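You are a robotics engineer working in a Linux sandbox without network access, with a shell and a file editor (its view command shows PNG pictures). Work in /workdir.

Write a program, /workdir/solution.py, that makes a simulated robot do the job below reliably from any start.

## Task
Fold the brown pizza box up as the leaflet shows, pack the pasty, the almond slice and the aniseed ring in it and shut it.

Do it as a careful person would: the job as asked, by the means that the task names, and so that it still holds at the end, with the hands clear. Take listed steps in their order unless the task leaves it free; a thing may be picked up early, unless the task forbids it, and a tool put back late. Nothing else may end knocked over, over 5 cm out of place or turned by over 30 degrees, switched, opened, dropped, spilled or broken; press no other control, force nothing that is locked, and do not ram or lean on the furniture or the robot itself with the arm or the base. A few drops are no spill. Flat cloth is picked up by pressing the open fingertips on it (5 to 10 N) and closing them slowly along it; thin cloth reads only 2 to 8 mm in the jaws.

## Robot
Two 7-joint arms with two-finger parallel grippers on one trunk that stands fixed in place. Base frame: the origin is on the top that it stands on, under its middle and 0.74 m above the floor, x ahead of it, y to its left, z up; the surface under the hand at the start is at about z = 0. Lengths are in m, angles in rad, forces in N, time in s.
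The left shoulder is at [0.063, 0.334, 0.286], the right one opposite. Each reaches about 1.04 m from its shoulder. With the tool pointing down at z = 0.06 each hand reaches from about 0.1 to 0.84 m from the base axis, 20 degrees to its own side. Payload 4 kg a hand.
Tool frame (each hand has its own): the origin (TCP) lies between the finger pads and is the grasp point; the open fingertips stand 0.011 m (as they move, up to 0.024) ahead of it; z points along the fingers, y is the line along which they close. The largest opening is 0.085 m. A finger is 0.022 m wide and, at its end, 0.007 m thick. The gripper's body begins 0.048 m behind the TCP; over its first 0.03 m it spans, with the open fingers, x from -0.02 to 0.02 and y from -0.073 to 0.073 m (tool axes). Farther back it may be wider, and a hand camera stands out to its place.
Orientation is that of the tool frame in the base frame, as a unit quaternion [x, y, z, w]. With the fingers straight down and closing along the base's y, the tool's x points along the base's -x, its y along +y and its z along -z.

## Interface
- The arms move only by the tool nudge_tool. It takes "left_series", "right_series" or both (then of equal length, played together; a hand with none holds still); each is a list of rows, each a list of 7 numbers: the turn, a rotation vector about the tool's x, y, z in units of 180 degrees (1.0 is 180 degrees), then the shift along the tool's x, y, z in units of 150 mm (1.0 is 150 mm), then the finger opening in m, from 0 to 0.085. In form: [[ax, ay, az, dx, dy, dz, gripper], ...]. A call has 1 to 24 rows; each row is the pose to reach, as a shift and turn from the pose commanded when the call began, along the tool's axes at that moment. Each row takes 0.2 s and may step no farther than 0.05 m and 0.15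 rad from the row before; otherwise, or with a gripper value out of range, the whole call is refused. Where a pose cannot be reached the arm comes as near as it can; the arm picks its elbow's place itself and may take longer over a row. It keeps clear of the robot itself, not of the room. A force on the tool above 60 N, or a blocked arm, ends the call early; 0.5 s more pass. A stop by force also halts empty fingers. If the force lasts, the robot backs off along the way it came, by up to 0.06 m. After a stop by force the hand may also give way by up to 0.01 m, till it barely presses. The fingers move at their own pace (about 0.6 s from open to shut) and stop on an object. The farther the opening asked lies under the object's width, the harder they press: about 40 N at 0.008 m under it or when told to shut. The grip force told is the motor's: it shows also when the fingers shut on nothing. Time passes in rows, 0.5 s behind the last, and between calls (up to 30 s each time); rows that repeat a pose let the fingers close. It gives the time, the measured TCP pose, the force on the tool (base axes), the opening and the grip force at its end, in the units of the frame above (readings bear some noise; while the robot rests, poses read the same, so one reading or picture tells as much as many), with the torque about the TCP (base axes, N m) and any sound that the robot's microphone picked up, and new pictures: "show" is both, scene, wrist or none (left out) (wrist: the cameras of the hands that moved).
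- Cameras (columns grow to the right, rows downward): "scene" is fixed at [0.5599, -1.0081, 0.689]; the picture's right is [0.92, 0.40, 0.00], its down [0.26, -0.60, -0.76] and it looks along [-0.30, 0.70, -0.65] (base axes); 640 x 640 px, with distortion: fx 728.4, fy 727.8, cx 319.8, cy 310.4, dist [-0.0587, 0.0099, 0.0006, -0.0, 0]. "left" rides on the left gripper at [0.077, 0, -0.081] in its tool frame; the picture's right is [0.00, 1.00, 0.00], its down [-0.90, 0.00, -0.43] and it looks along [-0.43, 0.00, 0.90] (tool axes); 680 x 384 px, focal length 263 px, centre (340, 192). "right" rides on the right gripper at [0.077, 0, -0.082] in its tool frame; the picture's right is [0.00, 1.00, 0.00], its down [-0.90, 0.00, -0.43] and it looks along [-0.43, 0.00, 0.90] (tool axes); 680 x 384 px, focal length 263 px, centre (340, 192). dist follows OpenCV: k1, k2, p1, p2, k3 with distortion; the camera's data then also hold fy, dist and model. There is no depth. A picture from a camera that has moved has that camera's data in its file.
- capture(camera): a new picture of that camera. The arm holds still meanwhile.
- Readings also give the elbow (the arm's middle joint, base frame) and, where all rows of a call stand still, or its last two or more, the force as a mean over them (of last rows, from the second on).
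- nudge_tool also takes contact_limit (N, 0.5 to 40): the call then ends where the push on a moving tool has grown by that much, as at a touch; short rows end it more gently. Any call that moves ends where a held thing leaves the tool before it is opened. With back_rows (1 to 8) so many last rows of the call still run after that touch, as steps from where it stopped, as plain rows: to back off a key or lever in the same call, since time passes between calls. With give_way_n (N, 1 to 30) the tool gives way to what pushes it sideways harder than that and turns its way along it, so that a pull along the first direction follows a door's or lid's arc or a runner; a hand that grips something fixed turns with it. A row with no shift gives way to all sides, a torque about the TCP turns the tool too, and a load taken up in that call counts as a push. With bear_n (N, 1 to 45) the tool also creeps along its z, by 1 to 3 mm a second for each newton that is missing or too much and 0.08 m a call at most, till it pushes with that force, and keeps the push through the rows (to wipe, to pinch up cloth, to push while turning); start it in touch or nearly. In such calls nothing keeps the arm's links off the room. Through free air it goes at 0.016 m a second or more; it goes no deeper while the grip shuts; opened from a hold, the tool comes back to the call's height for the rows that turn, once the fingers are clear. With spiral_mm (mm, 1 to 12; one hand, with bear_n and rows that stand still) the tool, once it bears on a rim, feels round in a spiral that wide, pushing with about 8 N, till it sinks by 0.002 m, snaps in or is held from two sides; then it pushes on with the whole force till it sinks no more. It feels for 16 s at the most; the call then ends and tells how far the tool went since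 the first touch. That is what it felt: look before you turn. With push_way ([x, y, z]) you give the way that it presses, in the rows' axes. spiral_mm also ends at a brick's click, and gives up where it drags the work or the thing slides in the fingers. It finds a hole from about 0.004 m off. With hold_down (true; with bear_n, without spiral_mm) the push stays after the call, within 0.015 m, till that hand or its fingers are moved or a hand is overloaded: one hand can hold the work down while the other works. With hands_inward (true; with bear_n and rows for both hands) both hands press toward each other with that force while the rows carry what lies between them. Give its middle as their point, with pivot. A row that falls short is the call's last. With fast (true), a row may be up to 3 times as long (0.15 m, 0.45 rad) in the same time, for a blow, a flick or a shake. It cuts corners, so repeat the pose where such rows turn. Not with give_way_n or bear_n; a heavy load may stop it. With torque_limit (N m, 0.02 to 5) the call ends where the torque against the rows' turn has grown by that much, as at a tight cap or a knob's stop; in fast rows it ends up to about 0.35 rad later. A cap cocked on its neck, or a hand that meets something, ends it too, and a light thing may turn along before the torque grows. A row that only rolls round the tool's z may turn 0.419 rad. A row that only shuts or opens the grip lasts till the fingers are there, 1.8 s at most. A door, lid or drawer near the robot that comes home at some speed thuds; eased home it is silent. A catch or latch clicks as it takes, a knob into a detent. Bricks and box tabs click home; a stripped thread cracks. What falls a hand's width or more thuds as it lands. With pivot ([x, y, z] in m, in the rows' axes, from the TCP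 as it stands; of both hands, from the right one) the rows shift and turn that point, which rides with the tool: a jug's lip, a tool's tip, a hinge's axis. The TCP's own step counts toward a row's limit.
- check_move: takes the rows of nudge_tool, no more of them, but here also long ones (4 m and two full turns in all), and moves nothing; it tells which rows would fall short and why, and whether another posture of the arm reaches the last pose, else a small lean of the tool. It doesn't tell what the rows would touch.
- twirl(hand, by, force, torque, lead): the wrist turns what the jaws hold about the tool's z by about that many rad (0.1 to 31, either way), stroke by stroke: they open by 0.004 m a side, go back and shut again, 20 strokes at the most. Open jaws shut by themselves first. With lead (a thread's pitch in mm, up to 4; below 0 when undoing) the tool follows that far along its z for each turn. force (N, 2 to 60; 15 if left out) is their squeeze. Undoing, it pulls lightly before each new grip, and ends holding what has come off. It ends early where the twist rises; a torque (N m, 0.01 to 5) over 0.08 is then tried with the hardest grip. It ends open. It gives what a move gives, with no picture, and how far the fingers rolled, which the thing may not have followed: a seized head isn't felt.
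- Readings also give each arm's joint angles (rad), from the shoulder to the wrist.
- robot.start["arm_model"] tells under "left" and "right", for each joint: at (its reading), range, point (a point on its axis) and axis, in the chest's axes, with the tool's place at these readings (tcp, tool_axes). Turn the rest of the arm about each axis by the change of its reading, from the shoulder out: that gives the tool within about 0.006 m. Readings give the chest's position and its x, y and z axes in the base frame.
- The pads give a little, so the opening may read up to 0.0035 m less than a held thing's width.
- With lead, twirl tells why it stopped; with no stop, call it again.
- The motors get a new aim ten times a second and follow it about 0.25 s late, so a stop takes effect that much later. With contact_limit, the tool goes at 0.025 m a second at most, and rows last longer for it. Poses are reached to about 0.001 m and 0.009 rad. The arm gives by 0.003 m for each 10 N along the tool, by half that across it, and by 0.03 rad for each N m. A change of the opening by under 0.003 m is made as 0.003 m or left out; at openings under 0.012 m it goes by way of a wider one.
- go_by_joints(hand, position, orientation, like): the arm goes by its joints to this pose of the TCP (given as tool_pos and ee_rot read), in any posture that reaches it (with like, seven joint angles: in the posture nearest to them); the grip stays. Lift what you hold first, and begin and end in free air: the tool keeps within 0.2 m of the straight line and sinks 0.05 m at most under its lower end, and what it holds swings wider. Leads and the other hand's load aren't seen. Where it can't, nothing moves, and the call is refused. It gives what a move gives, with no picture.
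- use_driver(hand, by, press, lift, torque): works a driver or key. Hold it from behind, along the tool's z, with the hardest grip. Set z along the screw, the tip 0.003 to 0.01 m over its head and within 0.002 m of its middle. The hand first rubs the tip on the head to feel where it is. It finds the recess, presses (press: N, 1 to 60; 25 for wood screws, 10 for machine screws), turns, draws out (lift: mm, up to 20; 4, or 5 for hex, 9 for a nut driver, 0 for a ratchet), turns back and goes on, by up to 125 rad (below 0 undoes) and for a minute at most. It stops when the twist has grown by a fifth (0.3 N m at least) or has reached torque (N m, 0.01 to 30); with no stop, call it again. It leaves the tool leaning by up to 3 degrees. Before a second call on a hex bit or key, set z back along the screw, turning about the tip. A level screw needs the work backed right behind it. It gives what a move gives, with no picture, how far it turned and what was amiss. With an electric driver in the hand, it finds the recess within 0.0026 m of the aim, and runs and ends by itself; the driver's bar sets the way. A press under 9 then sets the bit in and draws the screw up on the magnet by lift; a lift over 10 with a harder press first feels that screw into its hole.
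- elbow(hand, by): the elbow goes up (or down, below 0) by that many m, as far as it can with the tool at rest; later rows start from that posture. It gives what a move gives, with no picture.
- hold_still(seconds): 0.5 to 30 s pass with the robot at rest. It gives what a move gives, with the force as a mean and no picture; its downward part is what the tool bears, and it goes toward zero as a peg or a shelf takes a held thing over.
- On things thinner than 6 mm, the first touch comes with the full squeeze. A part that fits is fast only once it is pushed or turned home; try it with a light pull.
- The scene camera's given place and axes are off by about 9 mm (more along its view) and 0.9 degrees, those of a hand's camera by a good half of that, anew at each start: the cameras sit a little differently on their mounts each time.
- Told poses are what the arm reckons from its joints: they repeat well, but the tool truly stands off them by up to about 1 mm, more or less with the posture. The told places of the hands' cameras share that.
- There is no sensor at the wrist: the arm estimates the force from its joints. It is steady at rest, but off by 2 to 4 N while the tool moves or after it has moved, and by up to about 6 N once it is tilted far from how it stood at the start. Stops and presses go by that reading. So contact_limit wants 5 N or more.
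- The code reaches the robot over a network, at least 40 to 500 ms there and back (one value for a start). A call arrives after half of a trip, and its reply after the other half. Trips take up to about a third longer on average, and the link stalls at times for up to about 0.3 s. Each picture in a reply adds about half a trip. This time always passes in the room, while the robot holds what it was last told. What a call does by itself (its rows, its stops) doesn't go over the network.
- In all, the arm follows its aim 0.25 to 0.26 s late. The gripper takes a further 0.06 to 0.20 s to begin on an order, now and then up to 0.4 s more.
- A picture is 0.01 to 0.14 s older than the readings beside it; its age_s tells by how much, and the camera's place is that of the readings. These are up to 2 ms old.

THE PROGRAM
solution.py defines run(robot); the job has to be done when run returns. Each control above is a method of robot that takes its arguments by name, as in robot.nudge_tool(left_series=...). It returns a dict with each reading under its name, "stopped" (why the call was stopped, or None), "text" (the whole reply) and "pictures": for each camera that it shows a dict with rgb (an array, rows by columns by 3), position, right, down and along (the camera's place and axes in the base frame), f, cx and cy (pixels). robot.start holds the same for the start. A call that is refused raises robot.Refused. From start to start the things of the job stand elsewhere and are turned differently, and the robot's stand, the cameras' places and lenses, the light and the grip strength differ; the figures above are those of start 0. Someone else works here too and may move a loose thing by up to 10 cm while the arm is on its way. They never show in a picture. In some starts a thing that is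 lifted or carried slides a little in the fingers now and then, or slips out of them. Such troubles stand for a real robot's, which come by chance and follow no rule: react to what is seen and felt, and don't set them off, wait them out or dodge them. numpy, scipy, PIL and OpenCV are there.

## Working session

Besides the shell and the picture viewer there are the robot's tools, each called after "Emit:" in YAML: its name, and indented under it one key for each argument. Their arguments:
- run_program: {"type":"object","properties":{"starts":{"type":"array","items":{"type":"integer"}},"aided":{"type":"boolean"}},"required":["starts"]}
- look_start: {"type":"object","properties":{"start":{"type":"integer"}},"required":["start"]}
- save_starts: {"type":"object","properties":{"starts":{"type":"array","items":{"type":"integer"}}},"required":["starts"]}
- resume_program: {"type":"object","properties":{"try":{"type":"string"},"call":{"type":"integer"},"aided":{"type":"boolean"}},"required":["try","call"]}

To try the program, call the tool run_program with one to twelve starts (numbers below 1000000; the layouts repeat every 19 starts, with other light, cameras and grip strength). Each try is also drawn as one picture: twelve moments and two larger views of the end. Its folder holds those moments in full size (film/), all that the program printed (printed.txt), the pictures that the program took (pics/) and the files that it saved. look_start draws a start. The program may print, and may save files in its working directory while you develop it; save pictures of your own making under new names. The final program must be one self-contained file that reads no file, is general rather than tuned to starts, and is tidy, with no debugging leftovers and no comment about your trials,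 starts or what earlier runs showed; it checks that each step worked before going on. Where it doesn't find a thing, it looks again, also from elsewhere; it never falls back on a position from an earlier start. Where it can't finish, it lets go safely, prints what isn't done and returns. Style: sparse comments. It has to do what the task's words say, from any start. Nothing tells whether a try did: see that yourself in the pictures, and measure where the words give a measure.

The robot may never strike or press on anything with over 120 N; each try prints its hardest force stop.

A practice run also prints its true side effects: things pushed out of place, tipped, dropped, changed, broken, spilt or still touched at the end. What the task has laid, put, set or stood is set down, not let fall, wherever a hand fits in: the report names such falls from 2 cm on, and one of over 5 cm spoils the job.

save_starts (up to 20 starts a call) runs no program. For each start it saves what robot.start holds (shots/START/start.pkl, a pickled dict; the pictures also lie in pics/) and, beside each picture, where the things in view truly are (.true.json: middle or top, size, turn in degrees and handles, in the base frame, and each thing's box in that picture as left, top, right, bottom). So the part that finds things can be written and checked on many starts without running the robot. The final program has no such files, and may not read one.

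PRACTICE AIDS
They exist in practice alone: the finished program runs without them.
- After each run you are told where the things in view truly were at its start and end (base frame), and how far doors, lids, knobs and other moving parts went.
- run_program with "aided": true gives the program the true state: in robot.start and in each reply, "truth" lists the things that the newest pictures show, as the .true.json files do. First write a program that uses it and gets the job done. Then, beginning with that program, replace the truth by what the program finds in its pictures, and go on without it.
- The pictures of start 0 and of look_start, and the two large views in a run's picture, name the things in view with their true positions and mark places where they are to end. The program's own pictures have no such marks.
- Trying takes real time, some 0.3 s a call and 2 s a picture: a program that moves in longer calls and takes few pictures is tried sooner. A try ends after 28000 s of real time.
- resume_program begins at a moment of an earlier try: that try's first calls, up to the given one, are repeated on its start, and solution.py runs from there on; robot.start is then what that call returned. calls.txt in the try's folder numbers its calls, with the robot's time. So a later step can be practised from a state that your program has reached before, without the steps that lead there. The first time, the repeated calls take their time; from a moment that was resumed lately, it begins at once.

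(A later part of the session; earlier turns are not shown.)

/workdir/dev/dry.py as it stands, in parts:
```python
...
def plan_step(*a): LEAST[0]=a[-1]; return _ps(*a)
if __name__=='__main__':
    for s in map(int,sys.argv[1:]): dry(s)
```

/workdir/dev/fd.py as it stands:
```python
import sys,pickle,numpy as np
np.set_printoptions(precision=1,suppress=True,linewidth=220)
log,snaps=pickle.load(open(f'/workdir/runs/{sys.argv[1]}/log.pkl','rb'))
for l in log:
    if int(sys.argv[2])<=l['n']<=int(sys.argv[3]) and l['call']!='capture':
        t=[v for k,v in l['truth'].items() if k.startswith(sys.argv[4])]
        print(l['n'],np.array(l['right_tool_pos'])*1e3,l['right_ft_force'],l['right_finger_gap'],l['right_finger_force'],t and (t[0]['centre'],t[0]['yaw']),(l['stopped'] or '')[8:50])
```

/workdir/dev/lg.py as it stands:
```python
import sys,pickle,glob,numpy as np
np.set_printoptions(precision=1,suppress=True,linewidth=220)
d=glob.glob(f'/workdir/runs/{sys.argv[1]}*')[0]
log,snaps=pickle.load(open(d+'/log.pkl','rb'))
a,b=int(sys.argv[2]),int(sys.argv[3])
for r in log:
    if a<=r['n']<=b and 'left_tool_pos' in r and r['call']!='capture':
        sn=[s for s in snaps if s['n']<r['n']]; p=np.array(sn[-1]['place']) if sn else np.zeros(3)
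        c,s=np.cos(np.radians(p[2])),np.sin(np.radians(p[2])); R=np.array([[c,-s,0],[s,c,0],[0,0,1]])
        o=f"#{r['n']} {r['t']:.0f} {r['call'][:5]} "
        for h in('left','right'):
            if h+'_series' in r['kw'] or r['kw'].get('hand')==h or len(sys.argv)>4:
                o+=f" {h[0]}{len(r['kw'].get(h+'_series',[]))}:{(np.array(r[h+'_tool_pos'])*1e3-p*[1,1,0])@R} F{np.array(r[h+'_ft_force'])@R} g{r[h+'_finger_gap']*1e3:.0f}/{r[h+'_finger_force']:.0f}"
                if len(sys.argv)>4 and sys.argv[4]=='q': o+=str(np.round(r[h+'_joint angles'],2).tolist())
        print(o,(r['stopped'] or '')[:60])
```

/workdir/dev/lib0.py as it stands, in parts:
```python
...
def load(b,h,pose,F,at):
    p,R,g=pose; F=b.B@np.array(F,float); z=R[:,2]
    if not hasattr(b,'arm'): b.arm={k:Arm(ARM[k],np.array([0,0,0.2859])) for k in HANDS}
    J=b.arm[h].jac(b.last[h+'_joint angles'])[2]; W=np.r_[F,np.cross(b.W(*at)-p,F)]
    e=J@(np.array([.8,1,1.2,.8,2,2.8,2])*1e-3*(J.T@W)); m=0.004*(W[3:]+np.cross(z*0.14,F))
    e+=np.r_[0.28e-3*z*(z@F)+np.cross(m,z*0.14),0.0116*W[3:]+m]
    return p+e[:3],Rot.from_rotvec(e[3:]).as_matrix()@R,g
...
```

```bash
cd /workdir; timeout 60 python dev/fd.py 065_start93 460 487 "aniseed ring" | cut -c1-200;  timeout 60 python dev/fd.py 065_start70 422 512 "aniseed ring" | cut -c1-200
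```

```text
460 [ 330.4 -518.5  370. ] [0.6, 0.1, 0.4] 0.0852 0.0 ([0.189, -0.471, 0.022], 82.0) 
461 [ 330.4 -518.5  370. ] [0.8, 0.6, 0.4] 0.0804 0.1 ([0.189, -0.471, 0.022], 82.0) 
462 [ 187.1 -473.    89.9] [0.9, -1.6, 1.2] 0.0804 0.0 ([0.189, -0.471, 0.022], 82.0) 
463 [ 187.3 -472.8   54.8] [-0.2, 0.4, 3.1] 0.0804 0.3 ([0.189, -0.471, 0.022], 82.0) 
465 [ 188.  -474.1   37.5] [1.2, -0.2, 0.8] 0.0804 0.0 ([0.189, -0.471, 0.022], 82.0) 
466 [ 187.8 -473.8   37.5] [1.2, -0.1, 1.4] 0.0528 1.1 ([0.188, -0.471, 0.022], 83.0) 
467 [ 187.8 -473.8   37.6] [1.2, -0.1, 1.7] 0.0523 2.3 ([0.188, -0.471, 0.022], 83.0) 
468 [ 187.8 -474.    37.6] [1.6, -0.4, 1.0] 0.0521 0.0 ([0.188, -0.471, 0.022], 83.0) in row 9 (right hand): the held thing left
469 [ 187.8 -474.    37.6] [1.6, -0.4, 1.0] 0.0521 0.1 ([0.188, -0.471, 0.022], 83.0) 
470 [ 187.8 -474.    37.6] [1.8, -0.3, 1.1] 0.0511 0.6 ([0.188, -0.471, 0.022], 83.0) 
471 [ 187.8 -474.    37.6] [1.7, -0.4, 1.1] 0.0511 0.0 ([0.188, -0.471, 0.022], 83.0) 
472 [ 187.8 -474.    37.6] [1.7, -0.4, 1.0] 0.0511 0.0 ([0.188, -0.471, 0.022], 83.0) 
473 [ 187.8 -474.    37.7] [1.6, 0.0, 1.4] 0.0509 1.3 ([0.188, -0.471, 0.022], 83.0) 
474 [ 187.8 -474.    37.8] [1.6, -0.1, 1.7] 0.0504 1.8 ([0.188, -0.471, 0.022], 83.0) 
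475 [ 187.7 -474.    37.2] [0.8, -0.3, 0.7] 0.0516 0.0 ([0.188, -0.471, 0.022], 83.0) in row 9 (right hand): the held thing left
476 [ 187.7 -474.    37.2] [0.8, -0.4, 0.7] 0.0492 1.6 ([0.188, -0.471, 0.022], 83.0) 
477 [ 187.7 -474.    37.2] [0.9, -0.2, 1.1] 0.0492 0.4 ([0.188, -0.471, 0.022], 83.0) 
478 [ 187.7 -474.    37.2] [0.9, -0.4, 0.9] 0.0497 0.7 ([0.188, -0.471, 0.022], 83.0) 
479 [ 187.7 -474.2   38.3] [0.5, -0.7, 1.3] 0.0492 2.1 ([0.188, -0.471, 0.022], 83.0) 
480 [ 187.9 -474.5   38. ] [1.0, -1.9, 1.6] 0.0487 2.5 ([0.188, -0.471, 0.022], 84.0) 
481 [ 187.8 -474.5   37.9] [0.8, -1.5, 0.9] 0.0485 2.8 ([0.188, -0.471, 0.022], 84.0) 
482 [ 187.4 -473.6   74.1] [1.1, 0.3, 0.1] 0.0485 2.8 ([0.188, -0.471, 0.058], 84.0) 
483 [ 251.4 -292.6   73.8] [0.5, -1.9, 1.0] 0.0485 2.5 ([0.248, -0.293, 0.058], 180.0) 
484 [ 245.8 -236.6   73.5] [-0.4, -0.7, 0.9] 0.0485 3.2 ([0.243, -0.238, 0.058], -169.0) 
485 [ 245.1 -237.3   29.1] [1.7, -1.5, 1.4] 0.0485 2.7 ([0.242, -0.238, 0.013], -169.0) 
486 [ 245.7 -237.5   30. ] [1.4, -0.2, 1.1] 0.06 0.0 ([0.243, -0.238, 0.013], -169.0) 
487 [ 245.5 -236.7   98. ] [-0.5, -1.2, 0.2] 0.06 0.1 ([0.243, -0.238, 0.013], -169.0) 
422 [ 538.  -566.5  190.8] [-0.7, -0.1, -0.9] 0.0853 0.1 ([0.643, -0.479, 0.022], -44.0) 
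424 [ 537.7 -566.6  191.2] [-0.7, 0.1, -0.7] 0.0804 0.1 ([0.643, -0.479, 0.022], -44.0) 
425 [ 644.7 -480.1   88. ] [-0.1, -0.2, -1.2] 0.0804 0.0 ([0.643, -0.479, 0.022], -44.0) 
426 [ 645.4 -480.2   52.9] [-0.3, 0.0, 0.7] 0.0804 0.1 ([0.643, -0.479, 0.022], -44.0) 
428 [ 644.9 -479.8   35.2] [-0.1, 1.7, 1.2] 0.0804 0.0 ([0.643, -0.479, 0.022], -44.0) 
429 [ 644.9 -479.8   35.1] [0.1, 1.4, 1.3] 0.0524 0.1 ([0.645, -0.479, 0.022], -43.0) 
430 [ 644.9 -479.8   35.1] [0.2, 1.4, 1.3] 0.0524 0.0 ([0.645, -0.479, 0.022], -43.0) 
431 [ 644.9 -479.8   35.1] [0.4, 1.4, 1.4] 0.0517 0.6 ([0.645, -0.479, 0.022], -43.0) 
432 [ 645.  -479.8   36. ] [0.3, 0.5, 0.6] 0.0517 0.7 ([0.645, -0.479, 0.022], -42.0) 
433 [ 645.  -479.8   36.1] [0.3, 0.5, 1.2] 0.0512 1.1 ([0.645, -0.479, 0.022], -42.0) 
434 [ 645.  -479.8   36.1] [0.2, 0.6, 0.9] 0.0512 0.2 ([0.645, -0.479, 0.022], -42.0) 
435 [ 645.  -479.8   36.2] [0.3, 0.6, 1.3] 0.0512 1.2 ([0.645, -0.479, 0.022], -42.0) 
436 [ 645.  -479.8   36.3] [0.4, 0.4, 1.3] 0.0508 1.6 ([0.645, -0.479, 0.022], -42.0) 
437 [ 645.  -479.8   35.8] [0.5, 0.6, 2.1] 0.0508 2.3 ([0.645, -0.479, 0.022], -42.0) 
438 [ 645.  -479.8   35.8] [0.5, 0.4, 1.6] 0.0504 2.7 ([0.645, -0.479, 0.022], -42.0) 
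439 [ 645.  -479.8   35.9] [0.3, 0.6, 2.2] 0.0504 2.9 ([0.645, -0.479, 0.022], -42.0) 
440 [ 644.9 -479.9   71.7] [1.4, 1.9, -0.9] 0.0504 2.9 ([0.645, -0.479, 0.058], -42.0) 
441 [ 528.2 -440.6   71.9] [1.2, -0.7, -1.8] 0.0491 0.0 ([0.561, -0.453, 0.016], -45.0) in row 8 (right hand): the held thing left
442 [ 528.6 -440.7   71.7] [0.7, 0.3, -1.4] 0.0491 0.1 ([0.561, -0.453, 0.016], -45.0) 
443 [ 527.8 -440.5  100.7] [0.5, 0.3, -2.5] 0.0491 0.0 ([0.561, -0.453, 0.016], -45.0) 
447 [ 528.1 -440.5  100.6] [1.3, -0.2, -3.2] 0.0491 0.0 ([0.561, -0.453, 0.016], -45.0) 
448 [ 528.5 -387.5  191.5] [-1.1, 0.9, -1.2] 0.0491 0.0 ([0.561, -0.453, 0.016], -45.0) 
449 [ 528.4 -387.7  191.4] [-1.0, 0.9, -1.1] 0.0853 0.0 ([0.561, -0.453, 0.016], -45.0) 
451 [ 528.4 -387.6  191.4] [-1.1, 0.8, -1.3] 0.0799 0.1 ([0.561, -0.453, 0.016], -45.0) 
452 [ 562.3 -455.2   87.9] [1.2, 1.6, -0.6] 0.0799 0.1 ([0.561, -0.453, 0.016], -45.0) 
453 [ 562.5 -455.4   41.4] [0.7, 0.6, -1.5] 0.0799 0.1 ([0.561, -0.453, 0.016], -45.0) 
455 [ 562.7 -455.3   24.6] [0.7, 1.2, 3.9] 0.0804 0.9 ([0.561, -0.453, 0.016], -45.0) 
456 [ 566.8 -456.9   31.3] [2.0, -1.3, 11.5] 0.0536 3.6 ([0.562, -0.458, 0.019], -48.0) 
457 [ 561.9 -455.3   72.3] [0.2, 1.5, -1.5] 0.0524 0.1 ([0.556, -0.456, 0.019], -49.0) 
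458 [ 403.1 -348.6   72. ] [0.9, 0.4, -1.1] 0.0524 0.1 ([0.556, -0.456, 0.019], -49.0) 
459 [ 403.8 -348.5   27.3] [-0.3, 0.3, -1.9] 0.0524 0.0 ([0.556, -0.456, 0.019], -49.0) 
460 [ 403.6 -348.6   27.5] [0.4, -0.2, -0.3] 0.0644 0.0 ([0.556, -0.456, 0.019], -49.0) 
461 [ 403.2 -348.5   96.2] [0.6, 0.6, -1.3] 0.0644 0.0 ([0.556, -0.456, 0.019], -49.0) 
462 [ 430.6 -302.   191.3] [1.3, -0.4, -1.2] 0.0644 0.1 ([0.556, -0.456, 0.019], -49.0) 
463 [ 430.7 -302.   191.1] [1.3, -0.6, -1.1] 0.0853 0.1 ([0.556, -0.456, 0.019], -49.0) 
465 [ 608.6 -428.3  190.8] [0.0, -0.2, -0.1] 0.0853 0.0 ([0.556, -0.456, 0.019], -49.0) 
467 [ 608.6 -428.1  190.9] [1.6, 0.5, 0.0] 0.0804 0.0 ([0.556, -0.456, 0.019], -49.0) 
468 [ 556.6 -457.9   87.8] [0.6, -0.4, -0.3] 0.0804 0.1 ([0.556, -0.456, 0.019], -49.0) 
469 [ 557.1 -457.3   41.5] [0.3, 2.4, 0.2] 0.0804 0.0 ([0.556, -0.456, 0.019], -49.0) 
471 [ 557.3 -457.6   24.5] [-0.1, 0.2, 1.5] 0.0804 0.9 ([0.556, -0.456, 0.019], -49.0) 
472 [ 561.3 -460.5   31.4] [2.3, -1.1, 9.8] 0.054 4.3 ([0.552, -0.458, 0.027], -57.0) 
473 [ 556.4 -457.8   71.5] [1.2, 0.4, -0.8] 0.0524 0.1 ([0.543, -0.458, 0.021], -64.0) 
474 [ 403.3 -348.6   72.1] [0.7, 0.3, -0.8] 0.0524 0.0 ([0.543, -0.458, 0.021], -64.0) 
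475 [ 402.9 -348.3   27.2] [1.8, -1.1, -0.1] 0.0524 0.1 ([0.543, -0.458, 0.021], -64.0) 
476 [ 403.9 -348.4   27.3] [0.7, -0.1, -0.6] 0.0644 0.0 ([0.543, -0.458, 0.021], -64.0) 
477 [ 403.5 -348.8   96.5] [1.5, 2.0, -0.5] 0.0644 0.1 ([0.543, -0.458, 0.021], -64.0) 
478 [ 402.8 -294.5  191.4] [-0.2, 0.3, -2.3] 0.0644 0.0 ([0.543, -0.458, 0.021], -64.0) 
479 [ 402.8 -294.9  191.4] [0.1, 1.0, -1.7] 0.0853 0.0 ([0.543, -0.458, 0.021], -64.0) 
481 [ 583.9 -411.4  191.4] [-1.5, 2.2, -2.0] 0.0853 0.0 ([0.543, -0.458, 0.021], -64.0) 
483 [ 583.9 -411.3  191.1] [-0.7, 1.1, -0.8] 0.0804 0.1 ([0.543, -0.458, 0.021], -64.0) 
484 [ 546.2 -460.7   88.4] [-0.3, 1.2, -0.1] 0.0804 0.1 ([0.543, -0.458, 0.021], -64.0) 
485 [ 546.7 -460.6   53. ] [0.0, -0.5, 0.6] 0.0804 0.1 ([0.543, -0.458, 0.021], -64.0) 
487 [ 546.5 -460.7   35. ] [0.4, 0.7, 0.1] 0.0804 0.1 ([0.543, -0.458, 0.021], -64.0) 
488 [ 546.6 -460.5   35.9] [-0.5, 0.9, 0.3] 0.0524 0.0 ([0.543, -0.458, 0.021], -64.0) 
489 [ 546.7 -460.5   35.8] [-0.4, 1.1, 0.6] 0.0524 0.1 ([0.543, -0.458, 0.021], -64.0) 
490 [ 546.7 -460.5   35.8] [-0.5, 1.1, 0.1] 0.0512 0.1 ([0.543, -0.458, 0.021], -64.0) 
491 [ 546.7 -460.5   35.7] [-0.4, 1.0, 0.3] 0.0512 0.0 ([0.543, -0.458, 0.021], -64.0) 
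492 [ 546.7 -460.5   35.6] [-0.5, 1.2, 0.4] 0.0512 0.0 ([0.543, -0.458, 0.021], -64.0) 
493 [ 546.7 -460.5   35.5] [-0.4, 1.1, 0.3] 0.0504 0.1 ([0.543, -0.458, 0.021], -64.0) 
494 [ 546.7 -460.5   35.5] [-0.2, 1.1, 0.3] 0.0504 0.1 ([0.543, -0.458, 0.021], -64.0) 
495 [ 546.8 -460.5   35.4] [-0.4, 1.1, 0.3] 0.0504 0.1 ([0.543, -0.458, 0.021], -64.0) 
496 [ 546.7 -460.3   35.6] [-0.5, 1.2, 0.5] 0.0491 0.1 ([0.543, -0.458, 0.021], -64.0) 
497 [ 546.7 -460.4   35.6] [-0.2, 0.8, 0.4] 0.0491 0.1 ([0.543, -0.458, 0.021], -64.0) 
498 [ 546.7 -460.4   35.5] [-0.3, 0.7, 0.3] 0.0491 0.1 ([0.543, -0.458, 0.021], -64.0) 
499 [ 546.7 -460.3   35.5] [-0.7, 1.8, 1.1] 0.0484 0.3 ([0.543, -0.458, 0.021], -64.0) 
500 [ 546.7 -460.3   35.4] [-0.4, 1.5, 0.9] 0.0484 0.1 ([0.543, -0.458, 0.021], -64.0) 
501 [ 546.7 -460.3   35.4] [-0.6, 1.4, 0.7] 0.0484 0.1 ([0.543, -0.458, 0.021], -64.0) 
502 [ 546.7 -460.3   35.3] [-0.6, 1.7, 0.9] 0.0476 0.3 ([0.543, -0.458, 0.022], -65.0) 
503 [ 546.8 -460.6   36. ] [0.1, 2.7, 0.2] 0.0476 0.1 ([0.543, -0.458, 0.022], -65.0) 
504 [ 546.8 -460.6   36. ] [0.0, 3.1, 0.4] 0.0463 0.4 ([0.543, -0.458, 0.022], -65.0) 
505 [ 546.8 -460.6   35.9] [-0.1, 3.0, 0.5] 0.0463 0.0 ([0.543, -0.458, 0.022], -65.0) 
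506 [ 546.8 -460.6   35.8] [0.3, 3.1, 0.4] 0.0463 0.0 ([0.543, -0.458, 0.022], -65.0) 
507 [ 546.8 -460.5   35.8] [0.2, 2.9, 0.0] 0.0456 0.7 ([0.543, -0.458, 0.022], -66.0) 
508 [ 546.8 -460.4   35.7] [0.2, 2.2, 0.1] 0.0456 0.7 ([0.543, -0.458, 0.022], -66.0) 
509 [ 546.7 -460.3   35.6] [0.6, 2.2, 0.3] 0.0456 0.5 ([0.543, -0.458, 0.022], -66.0) 
510 [ 546.7 -460.2   35.6] [0.3, 1.9, 0.3] 0.0448 0.4 ([0.543, -0.459, 0.022], -66.0) 
511 [ 546.7 -460.2   35.5] [0.3, 2.1, -0.2] 0.0448 0.1 ([0.543, -0.459, 0.022], -66.0) 
512 [ 546.7 -460.2   35.5] [0.3, 1.9, -0.2] 0.0448 0.7 ([0.543, -0.459, 0.022], -66.0) 
```

```bash
cd /workdir; timeout 100 python - <<'E'
import cv2,numpy as np,glob
def L(r,n): 
    f=glob.glob(f'runs/065_start{r}/pics/{n}_right.png')[0]; im=cv2.imread(f); cv2.putText(im,f'{r}:{n}',(5,20),0,.6,(0,255,0),2); return im
print([f.split('/')[-1] for f in sorted(glob.glob('runs/065_start93/pics/4[6-9]*right.png'))],[f.split('/')[-1] for f in sorted(glob.glob('runs/065_start70/pics/4[4-9]*right.png'))])
rows=[[L(74,374) if glob.glob('runs/065_start74/pics/374_right.png') else L(74,373),L(74,379)],[L(93,464),L(93,490) if glob.glob('runs/065_start93/pics/490_right.png') else L(93,489)],[L(70,454),L(70,486)]]
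cv2.imwrite('/tmp/o.png',np.vstack([np.hstack(r) for r in rows]))
E
```

```text
['471_right.png', '486_right.png', '492_right.png'] ['446_right.png', '448_right.png', '453_right.png', '471_right.png', '476_right.png', '480_right.png', '490_right.png', '492_right.png', '497_right.png']Traceback (most recent call last):
  File "<stdin>", line 5, in <module>
  File "<stdin>", line 3, in L
IndexError: list index out of range
```

View /tmp/o.png

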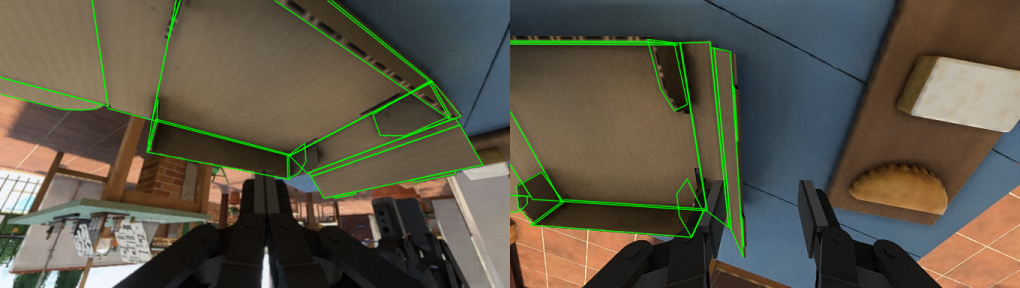

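```bash
cd /workdir; cat > dev/pp.py <<'E'
# pp.py RUN:CALL ... -> /tmp/o.png (the pictures of these capture calls)
import cv2,numpy as np,glob,pickle,sys
def path(run,n):
    log,_=pickle.load(open(f'/workdir/runs/{run}/log.pkl','rb')); caps=[l['n'] for l in log if l['call']=='capture']
    F=sorted(glob.glob(f'/workdir/runs/{run}/pics/*.png'),key=lambda f:int(f.split('/')[-1].split('_')[0]))[-len(caps):]
    return F[int(np.argmin(abs(np.array(caps)-n)))]
if __name__=='__main__':
    I=[]
    for a in sys.argv[1:]:
        im=cv2.resize(cv2.imread(path(a.split(':')[0],int(a.split(':')[1]))),(680,384)); cv2.putText(im,a,(5,20),0,.6,(0,255,0),2); I.append(im)
    I+=[0*I[0]]*(len(I)%2); cv2.imwrite('/tmp/o.png',np.vstack([np.hstack(I[i:i+2]) for i in range(0,len(I),2)]))
E
timeout 100 python dev/pp.py 065_start74:374 065_start74:379 065_start93:464 065_start93:490 065_start70:454 065_start70:486
```

```text
(no output)
```

View /tmp/o.png

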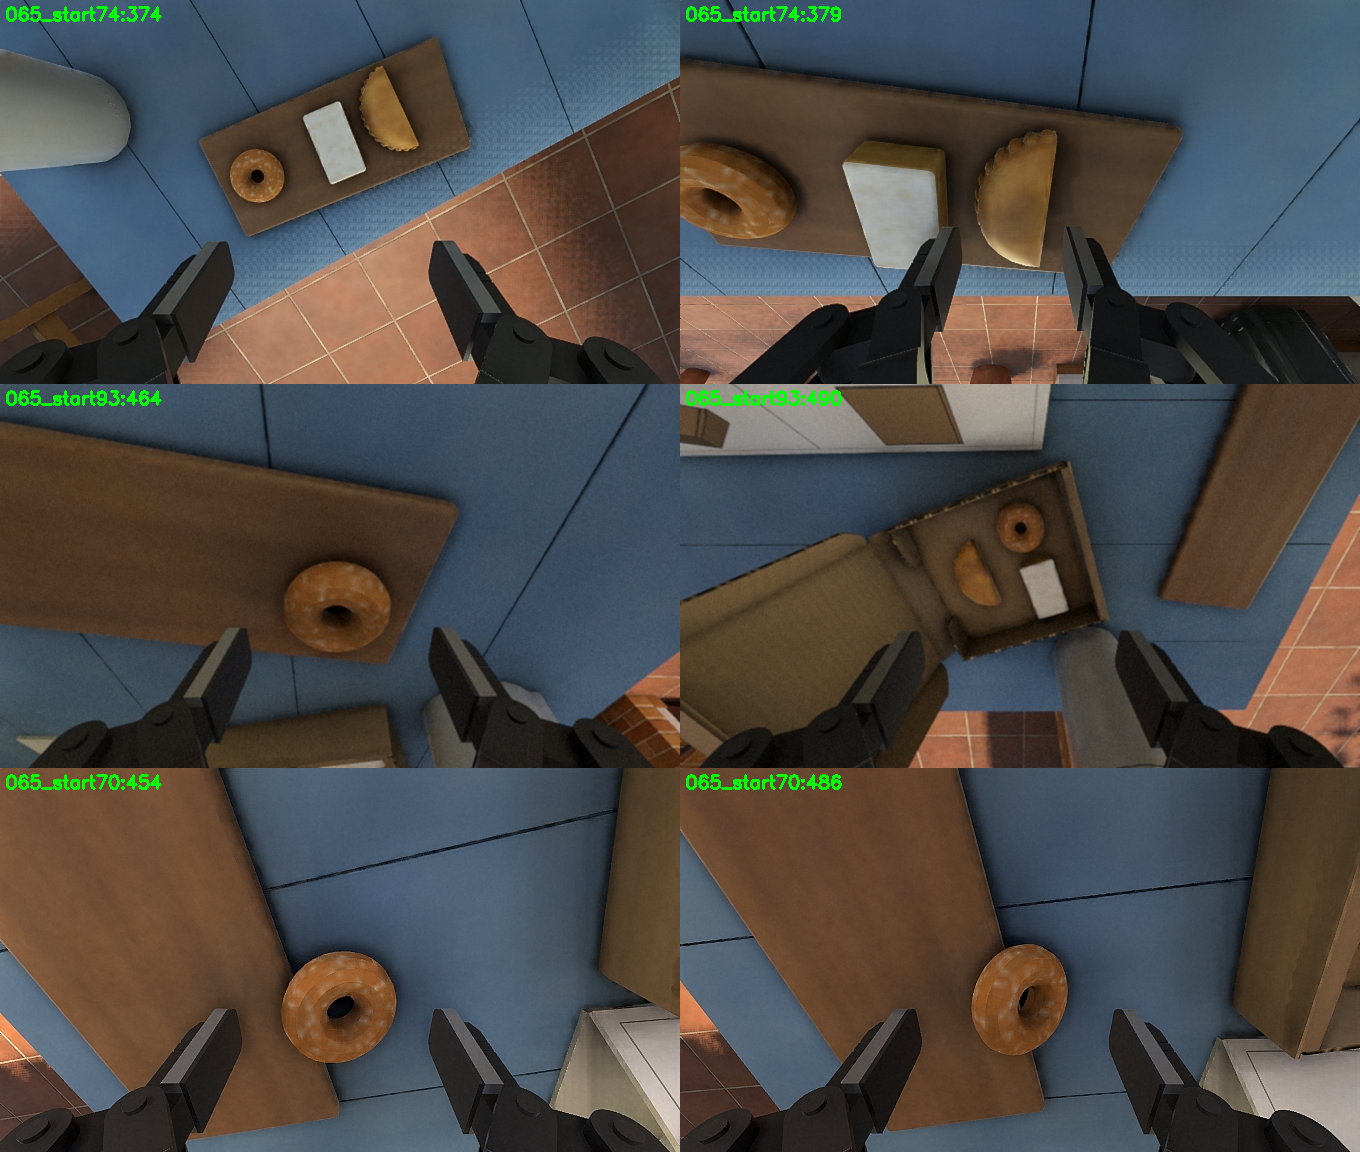

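```bash
cd /workdir; timeout 60 python dev/lg.py 065_start93 488 530 | cut -c1-200; timeout 100 python - <<'E'
import pickle,glob,numpy as np
log,_=pickle.load(open('runs/065_start93/log.pkl','rb'))
last=None
for l in log:
    t=l['truth'].get('aniseed ring')
    if t:
        k=(tuple(t['centre']),tuple(t['size']),t['yaw'],[x for x in t if x not in('name','centre','size','yaw','n','box')])
        if k!=last: print(l['n'],k); last=k
print([ (l['n'],x) for l in log for x in l['text'].split('\n') if 'heard' in x])
E
ls runs/065_start93; grep -i -B1 -A1 "ring" runs/065_start93/*.txt | grep -v trace | head -10 | cut -c1-300
```

```text
#488 1292 go_by  r0:[ 36.4 -26.9 208.3] F[ 0.4 -0.3  1.1] g60/0 
#489 1293 nudge  r1:[ 36.5 -26.9 208.2] F[ 0.4 -0.4  1.1] g85/0 
#491 1318 go_by  r0:[  30.2 -323.2  369.7] F[ 0.9 -1.   1.3] g85/0 
#492 1323 go_by  l0:[ 45.1 -87.7  93.9] F[ 0.5  1.4 -0.9] g24/0 
#495 1325 nudge  l2:[ 45.  -88.3  40.2] F[ 0.6  0.9 -1.6] g24/0 
#496 1327 nudge  l1:[ 44.7 -88.1  40.2] F[ 0.6  0.8 -1.3] g10/40 
#497 1330 nudge  l11:[ 24.5 -13.2  40.5] F[ 0.8  1.  -0.3] g10/40 
#498 1331 nudge  l1:[ 24.6 -13.8  41.1] F[0.5 1.  0.2] g24/0 
#499 1332 nudge  l3:[ 24.8 -13.5 100.8] F[ 0.3  1.2 -1.5] g24/0 
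#503 1338 nudge  r1:[ 206.7 -350.7  369.6] F[ 1.4 -0.1  1.2] g0/28 
#504 1347 go_by  r0:[268.9 -45.2 987.3] F[ 2.5 -0.6  2.6] g0/28 
#505 1350 go_by  r0:[141.2 130.1 246.3] F[-0.  -0.3  1.8] g0/28 
#506 1351 nudge  l1:[ 45.1 -86.5 100.7] F[-0.3  0.9 -1.1] g0/30 
#507 1354 go_by  l0:[ 27.9  83.1 197.8] F[ 0.   0.3 -1.3] g0/29 
#508 1357 go_by  l0:[-145.7  147.9  246.9] F[ 0.8  0.3 -2. ] g0/29 
#512 1365 nudge  l24:[-98.6 -42.5 120.2] F[-4.3  2.5  0.7] g0/30 r24:[ 96.1 -54.6 110.7] F[ 4.  -0.7  1. ] g0/29 
#513 1367 nudge  l4:[-128.   -48.   128.5] F[ 0.2  3.3 -1.8] g0/29 r4:[127.7 -59.7 120.4] F[-0.5 -1.2  2.1] g0/28 
#517 1376 go_by  r0:[127.6 -64.3 259.3] F[0.1 0.4 0.1] g0/28 
#518 1379 go_by  r0:[ 243.5 -132.9  258.8] F[0.6 1.4 3. ] g0/28 
#519 1388 go_by  r0:[ 194.4 -359.3  370.1] F[ 1.3 -1.5  1.1] g0/28 
#520 1389 go_by  l0:[-127.4  -40.5  190.8] F[-1.2  1.5 -1.6] g0/29 
#521 1392 go_by  l0:[  0.8  -4.8 189. ] F[-0.4  0.6 -1.3] g0/29 
#525 1400 nudge  l24:[  0.2 -36.1  60.6] F[0.6 0.8 1.7] g0/30 
#526 1405 nudge  l24:[ -0.3 -30.2 174.5] F[-1.7  0.6 -1.2] g0/29 
#530 1410 nudge  l1:[ -0.1 -29.5 174.2] F[-1.5  0.6 -1.3] g0/29 r1:[ 196.8 -356.2  370. ] F[ 1.4 -1.5  1. ] g0/28 
1 ((0.189, -0.471, 0.022), (0.054, 0.051, 0.02), 82.0, ['tilt', 'foot_top_z'])
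466 ((0.188, -0.471, 0.022), (0.054, 0.051, 0.02), 83.0, ['tilt', 'foot_top_z'])
480 ((0.188, -0.471, 0.022), (0.054, 0.051, 0.02), 84.0, ['tilt', 'foot_top_z'])
482 ((0.188, -0.471, 0.058), (0.054, 0.051, 0.02), 84.0, ['tilt', 'foot_top_z'])
483 ((0.248, -0.293, 0.058), (0.054, 0.051, 0.02), 180.0, ['tilt', 'foot_top_z'])
484 ((0.243, -0.238, 0.058), (0.054, 0.051, 0.02), -169.0, ['tilt', 'foot_top_z'])
485 ((0.242, -0.238, 0.013), (0.054, 0.051, 0.02), -169.0, ['tilt', 'foot_top_z'])
486 ((0.243, -0.238, 0.013), (0.054, 0.051, 0.02), -169.0, ['tilt', 'foot_top_z'])
496 ((0.243, -0.24, 0.013), (0.054, 0.051, 0.02), -169.0, ['tilt', 'foot_top_z'])
497 ((0.228, -0.171, 0.013), (0.054, 0.051, 0.02), 161.0, ['tilt', 'foot_top_z'])
498 ((0.229, -0.172, 0.013), (0.054, 0.051, 0.02), 161.0, ['tilt', 'foot_top_z'])
512 ((0.232, -0.173, 0.015), (0.054, 0.051, 0.02), 163.0, ['tilt', 'foot_top_z'])
513 ((0.228, -0.172, 0.013), (0.054, 0.051, 0.02), 163.0, ['tilt', 'foot_top_z'])
[(211, 'heard: click, click')]
calls.txt
film
film.png
log.pkl
pics
printed.txt
solution.py
trace.txt
```

```bash
cd /workdir; cat > dev/probes.py <<'E'
import pickle,glob,sys,numpy as np
for run in sorted(sum((glob.glob('/workdir/runs/'+g) for g in sys.argv[2:]),[])):
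    log,_=pickle.load(open(run+'/log.pkl','rb')); out=''
    for l in log:
        for h in('left','right'):
            s=l['kw'].get(h+'_series')
            if s and len(s) in(6,7,8,9) and abs(s[0][6]-s[-1][6]-.005)<1e-6 and np.abs(np.array(s)[:,:6]).max()<1e-6 and (s[-1][6]>.043)==(sys.argv[1]=='ring'):
                out+=f" {l[h+'_finger_gap']*1e3:.1f}/{l[h+'_finger_force']:.1f}"+'!'*bool(l['stopped'])
    print(run[-11:],out[:230])
E
timeout 200 python dev/probes.py ring '061_*' '065_*'
```

```text
061_start38  53.2/1.6 52.8/1.9 52.4/2.7 52.4/3.1
061_start39  52.9/1.1! 52.9/2.1 52.9/2.4 52.4/3.8
061_start40  52.1/0.0 52.1/0.1 52.1/0.0 51.2/0.2 51.2/0.1 50.8/1.2 51.2/0.4 50.8/1.3 50.4/1.9 50.4/1.7 50.4/2.0 50.0/3.6
061_start41  52.7/0.8 52.5/2.3 52.5/1.6 52.5/2.6 52.5/2.5 52.1/4.5
061_start42  53.2/1.7 52.8/2.9
061_start45  52.9/1.4 52.5/2.5 52.2/0.0! 51.4/1.2 51.4/1.0 51.1/1.7 51.1/2.6 50.7/3.2
061_start46  53.3/0.9 52.7/1.7 52.7/1.7 52.1/0.1! 52.4/3.3
061_start49  52.8/2.4 52.8/2.3 52.5/3.1
061_start52  52.8/0.9 52.4/2.8 54.0/4.0 53.2/0.9 52.8/1.6 52.4/2.7 52.0/2.9
061_start53 
061_start54  52.4/0.1 52.4/0.2 51.7/0.7 51.7/0.8 51.7/0.0 50.7/1.3 51.3/1.2 50.7/1.5 50.3/2.1 50.0/2.8
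061_start56  52.6/0.0 52.6/0.1 51.5/0.8 51.5/0.5 51.1/1.6 51.1/0.1! 50.4/1.0 50.8/0.2 50.0/1.8 50.0/2.5 49.7/3.5
065_start62  52.9/2.2 52.9/2.6 52.4/2.9
065_start63  53.2/1.5 52.8/1.7 52.8/2.0 52.8/2.0 52.4/3.5
065_start66  52.8/2.5 52.8/2.4 52.8/2.4 52.8/3.0
065_start67  52.8/1.1 52.5/2.3 52.5/0.0! 52.0/1.7 52.0/2.6 51.5/3.4
065_start69  52.8/2.3 52.8/0.1! 51.9/0.8 52.5/0.9 53.1/0.0! 51.3/1.6 50.7/2.3 50.4/3.1
065_start70  52.4/0.1 52.4/0.0 51.7/0.6 51.7/0.7 51.2/1.1 51.2/0.2 51.2/1.2 50.8/1.6 50.8/2.3 50.4/2.7 50.4/2.9 53.6/3.6 54.0/4.3 52.4/0.0 52.4/0.1 51.2/0.1 51.2/0.0 51.2/0.0 50.4/0.1 50.4/0.1 50.4/0.1 49.1/0.1 49.1/0.1 49.1/0.1 48.4/0.3 48.4
065_start72  52.3/0.1 52.3/0.0 52.3/0.0 51.1/0.1 51.1/0.0 50.9/1.1 51.1/0.9 49.7/4.1
065_start73  53.2/2.2 52.8/3.0
065_start74 
065_start91  52.8/0.9 52.4/1.5 52.0/0.4! 52.0/0.5 51.6/1.6 51.6/2.1 51.6/2.4 51.2/2.3 51.2/3.4
065_start92  53.2/1.9 52.8/1.9 52.8/2.9
065_start93  52.8/1.1 52.3/2.3 52.1/0.0! 51.1/0.6 51.1/0.0 51.1/0.0 50.9/1.3 50.4/1.8 51.6/0.0! 49.2/0.4 49.7/0.7 49.2/2.1 48.7/2.5 48.5/2.8
```

```bash
cd /workdir && wc src/*.py
```

```text
   87   308  2285 src/10_base.py
  158  1082  8272 src/20_arm.py
  135   705  5466 src/30_box.py
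  299  2059 14811 src/40_moves.py
  120   822  5942 src/45_steps.py
  329  2018 16551 src/50_plan.py
  285  1834 15016 src/60_see.py
  158   846  7750 src/70_rig.py
  312  1513 15344 src/80_job.py
 1883 11187 91437 total
```

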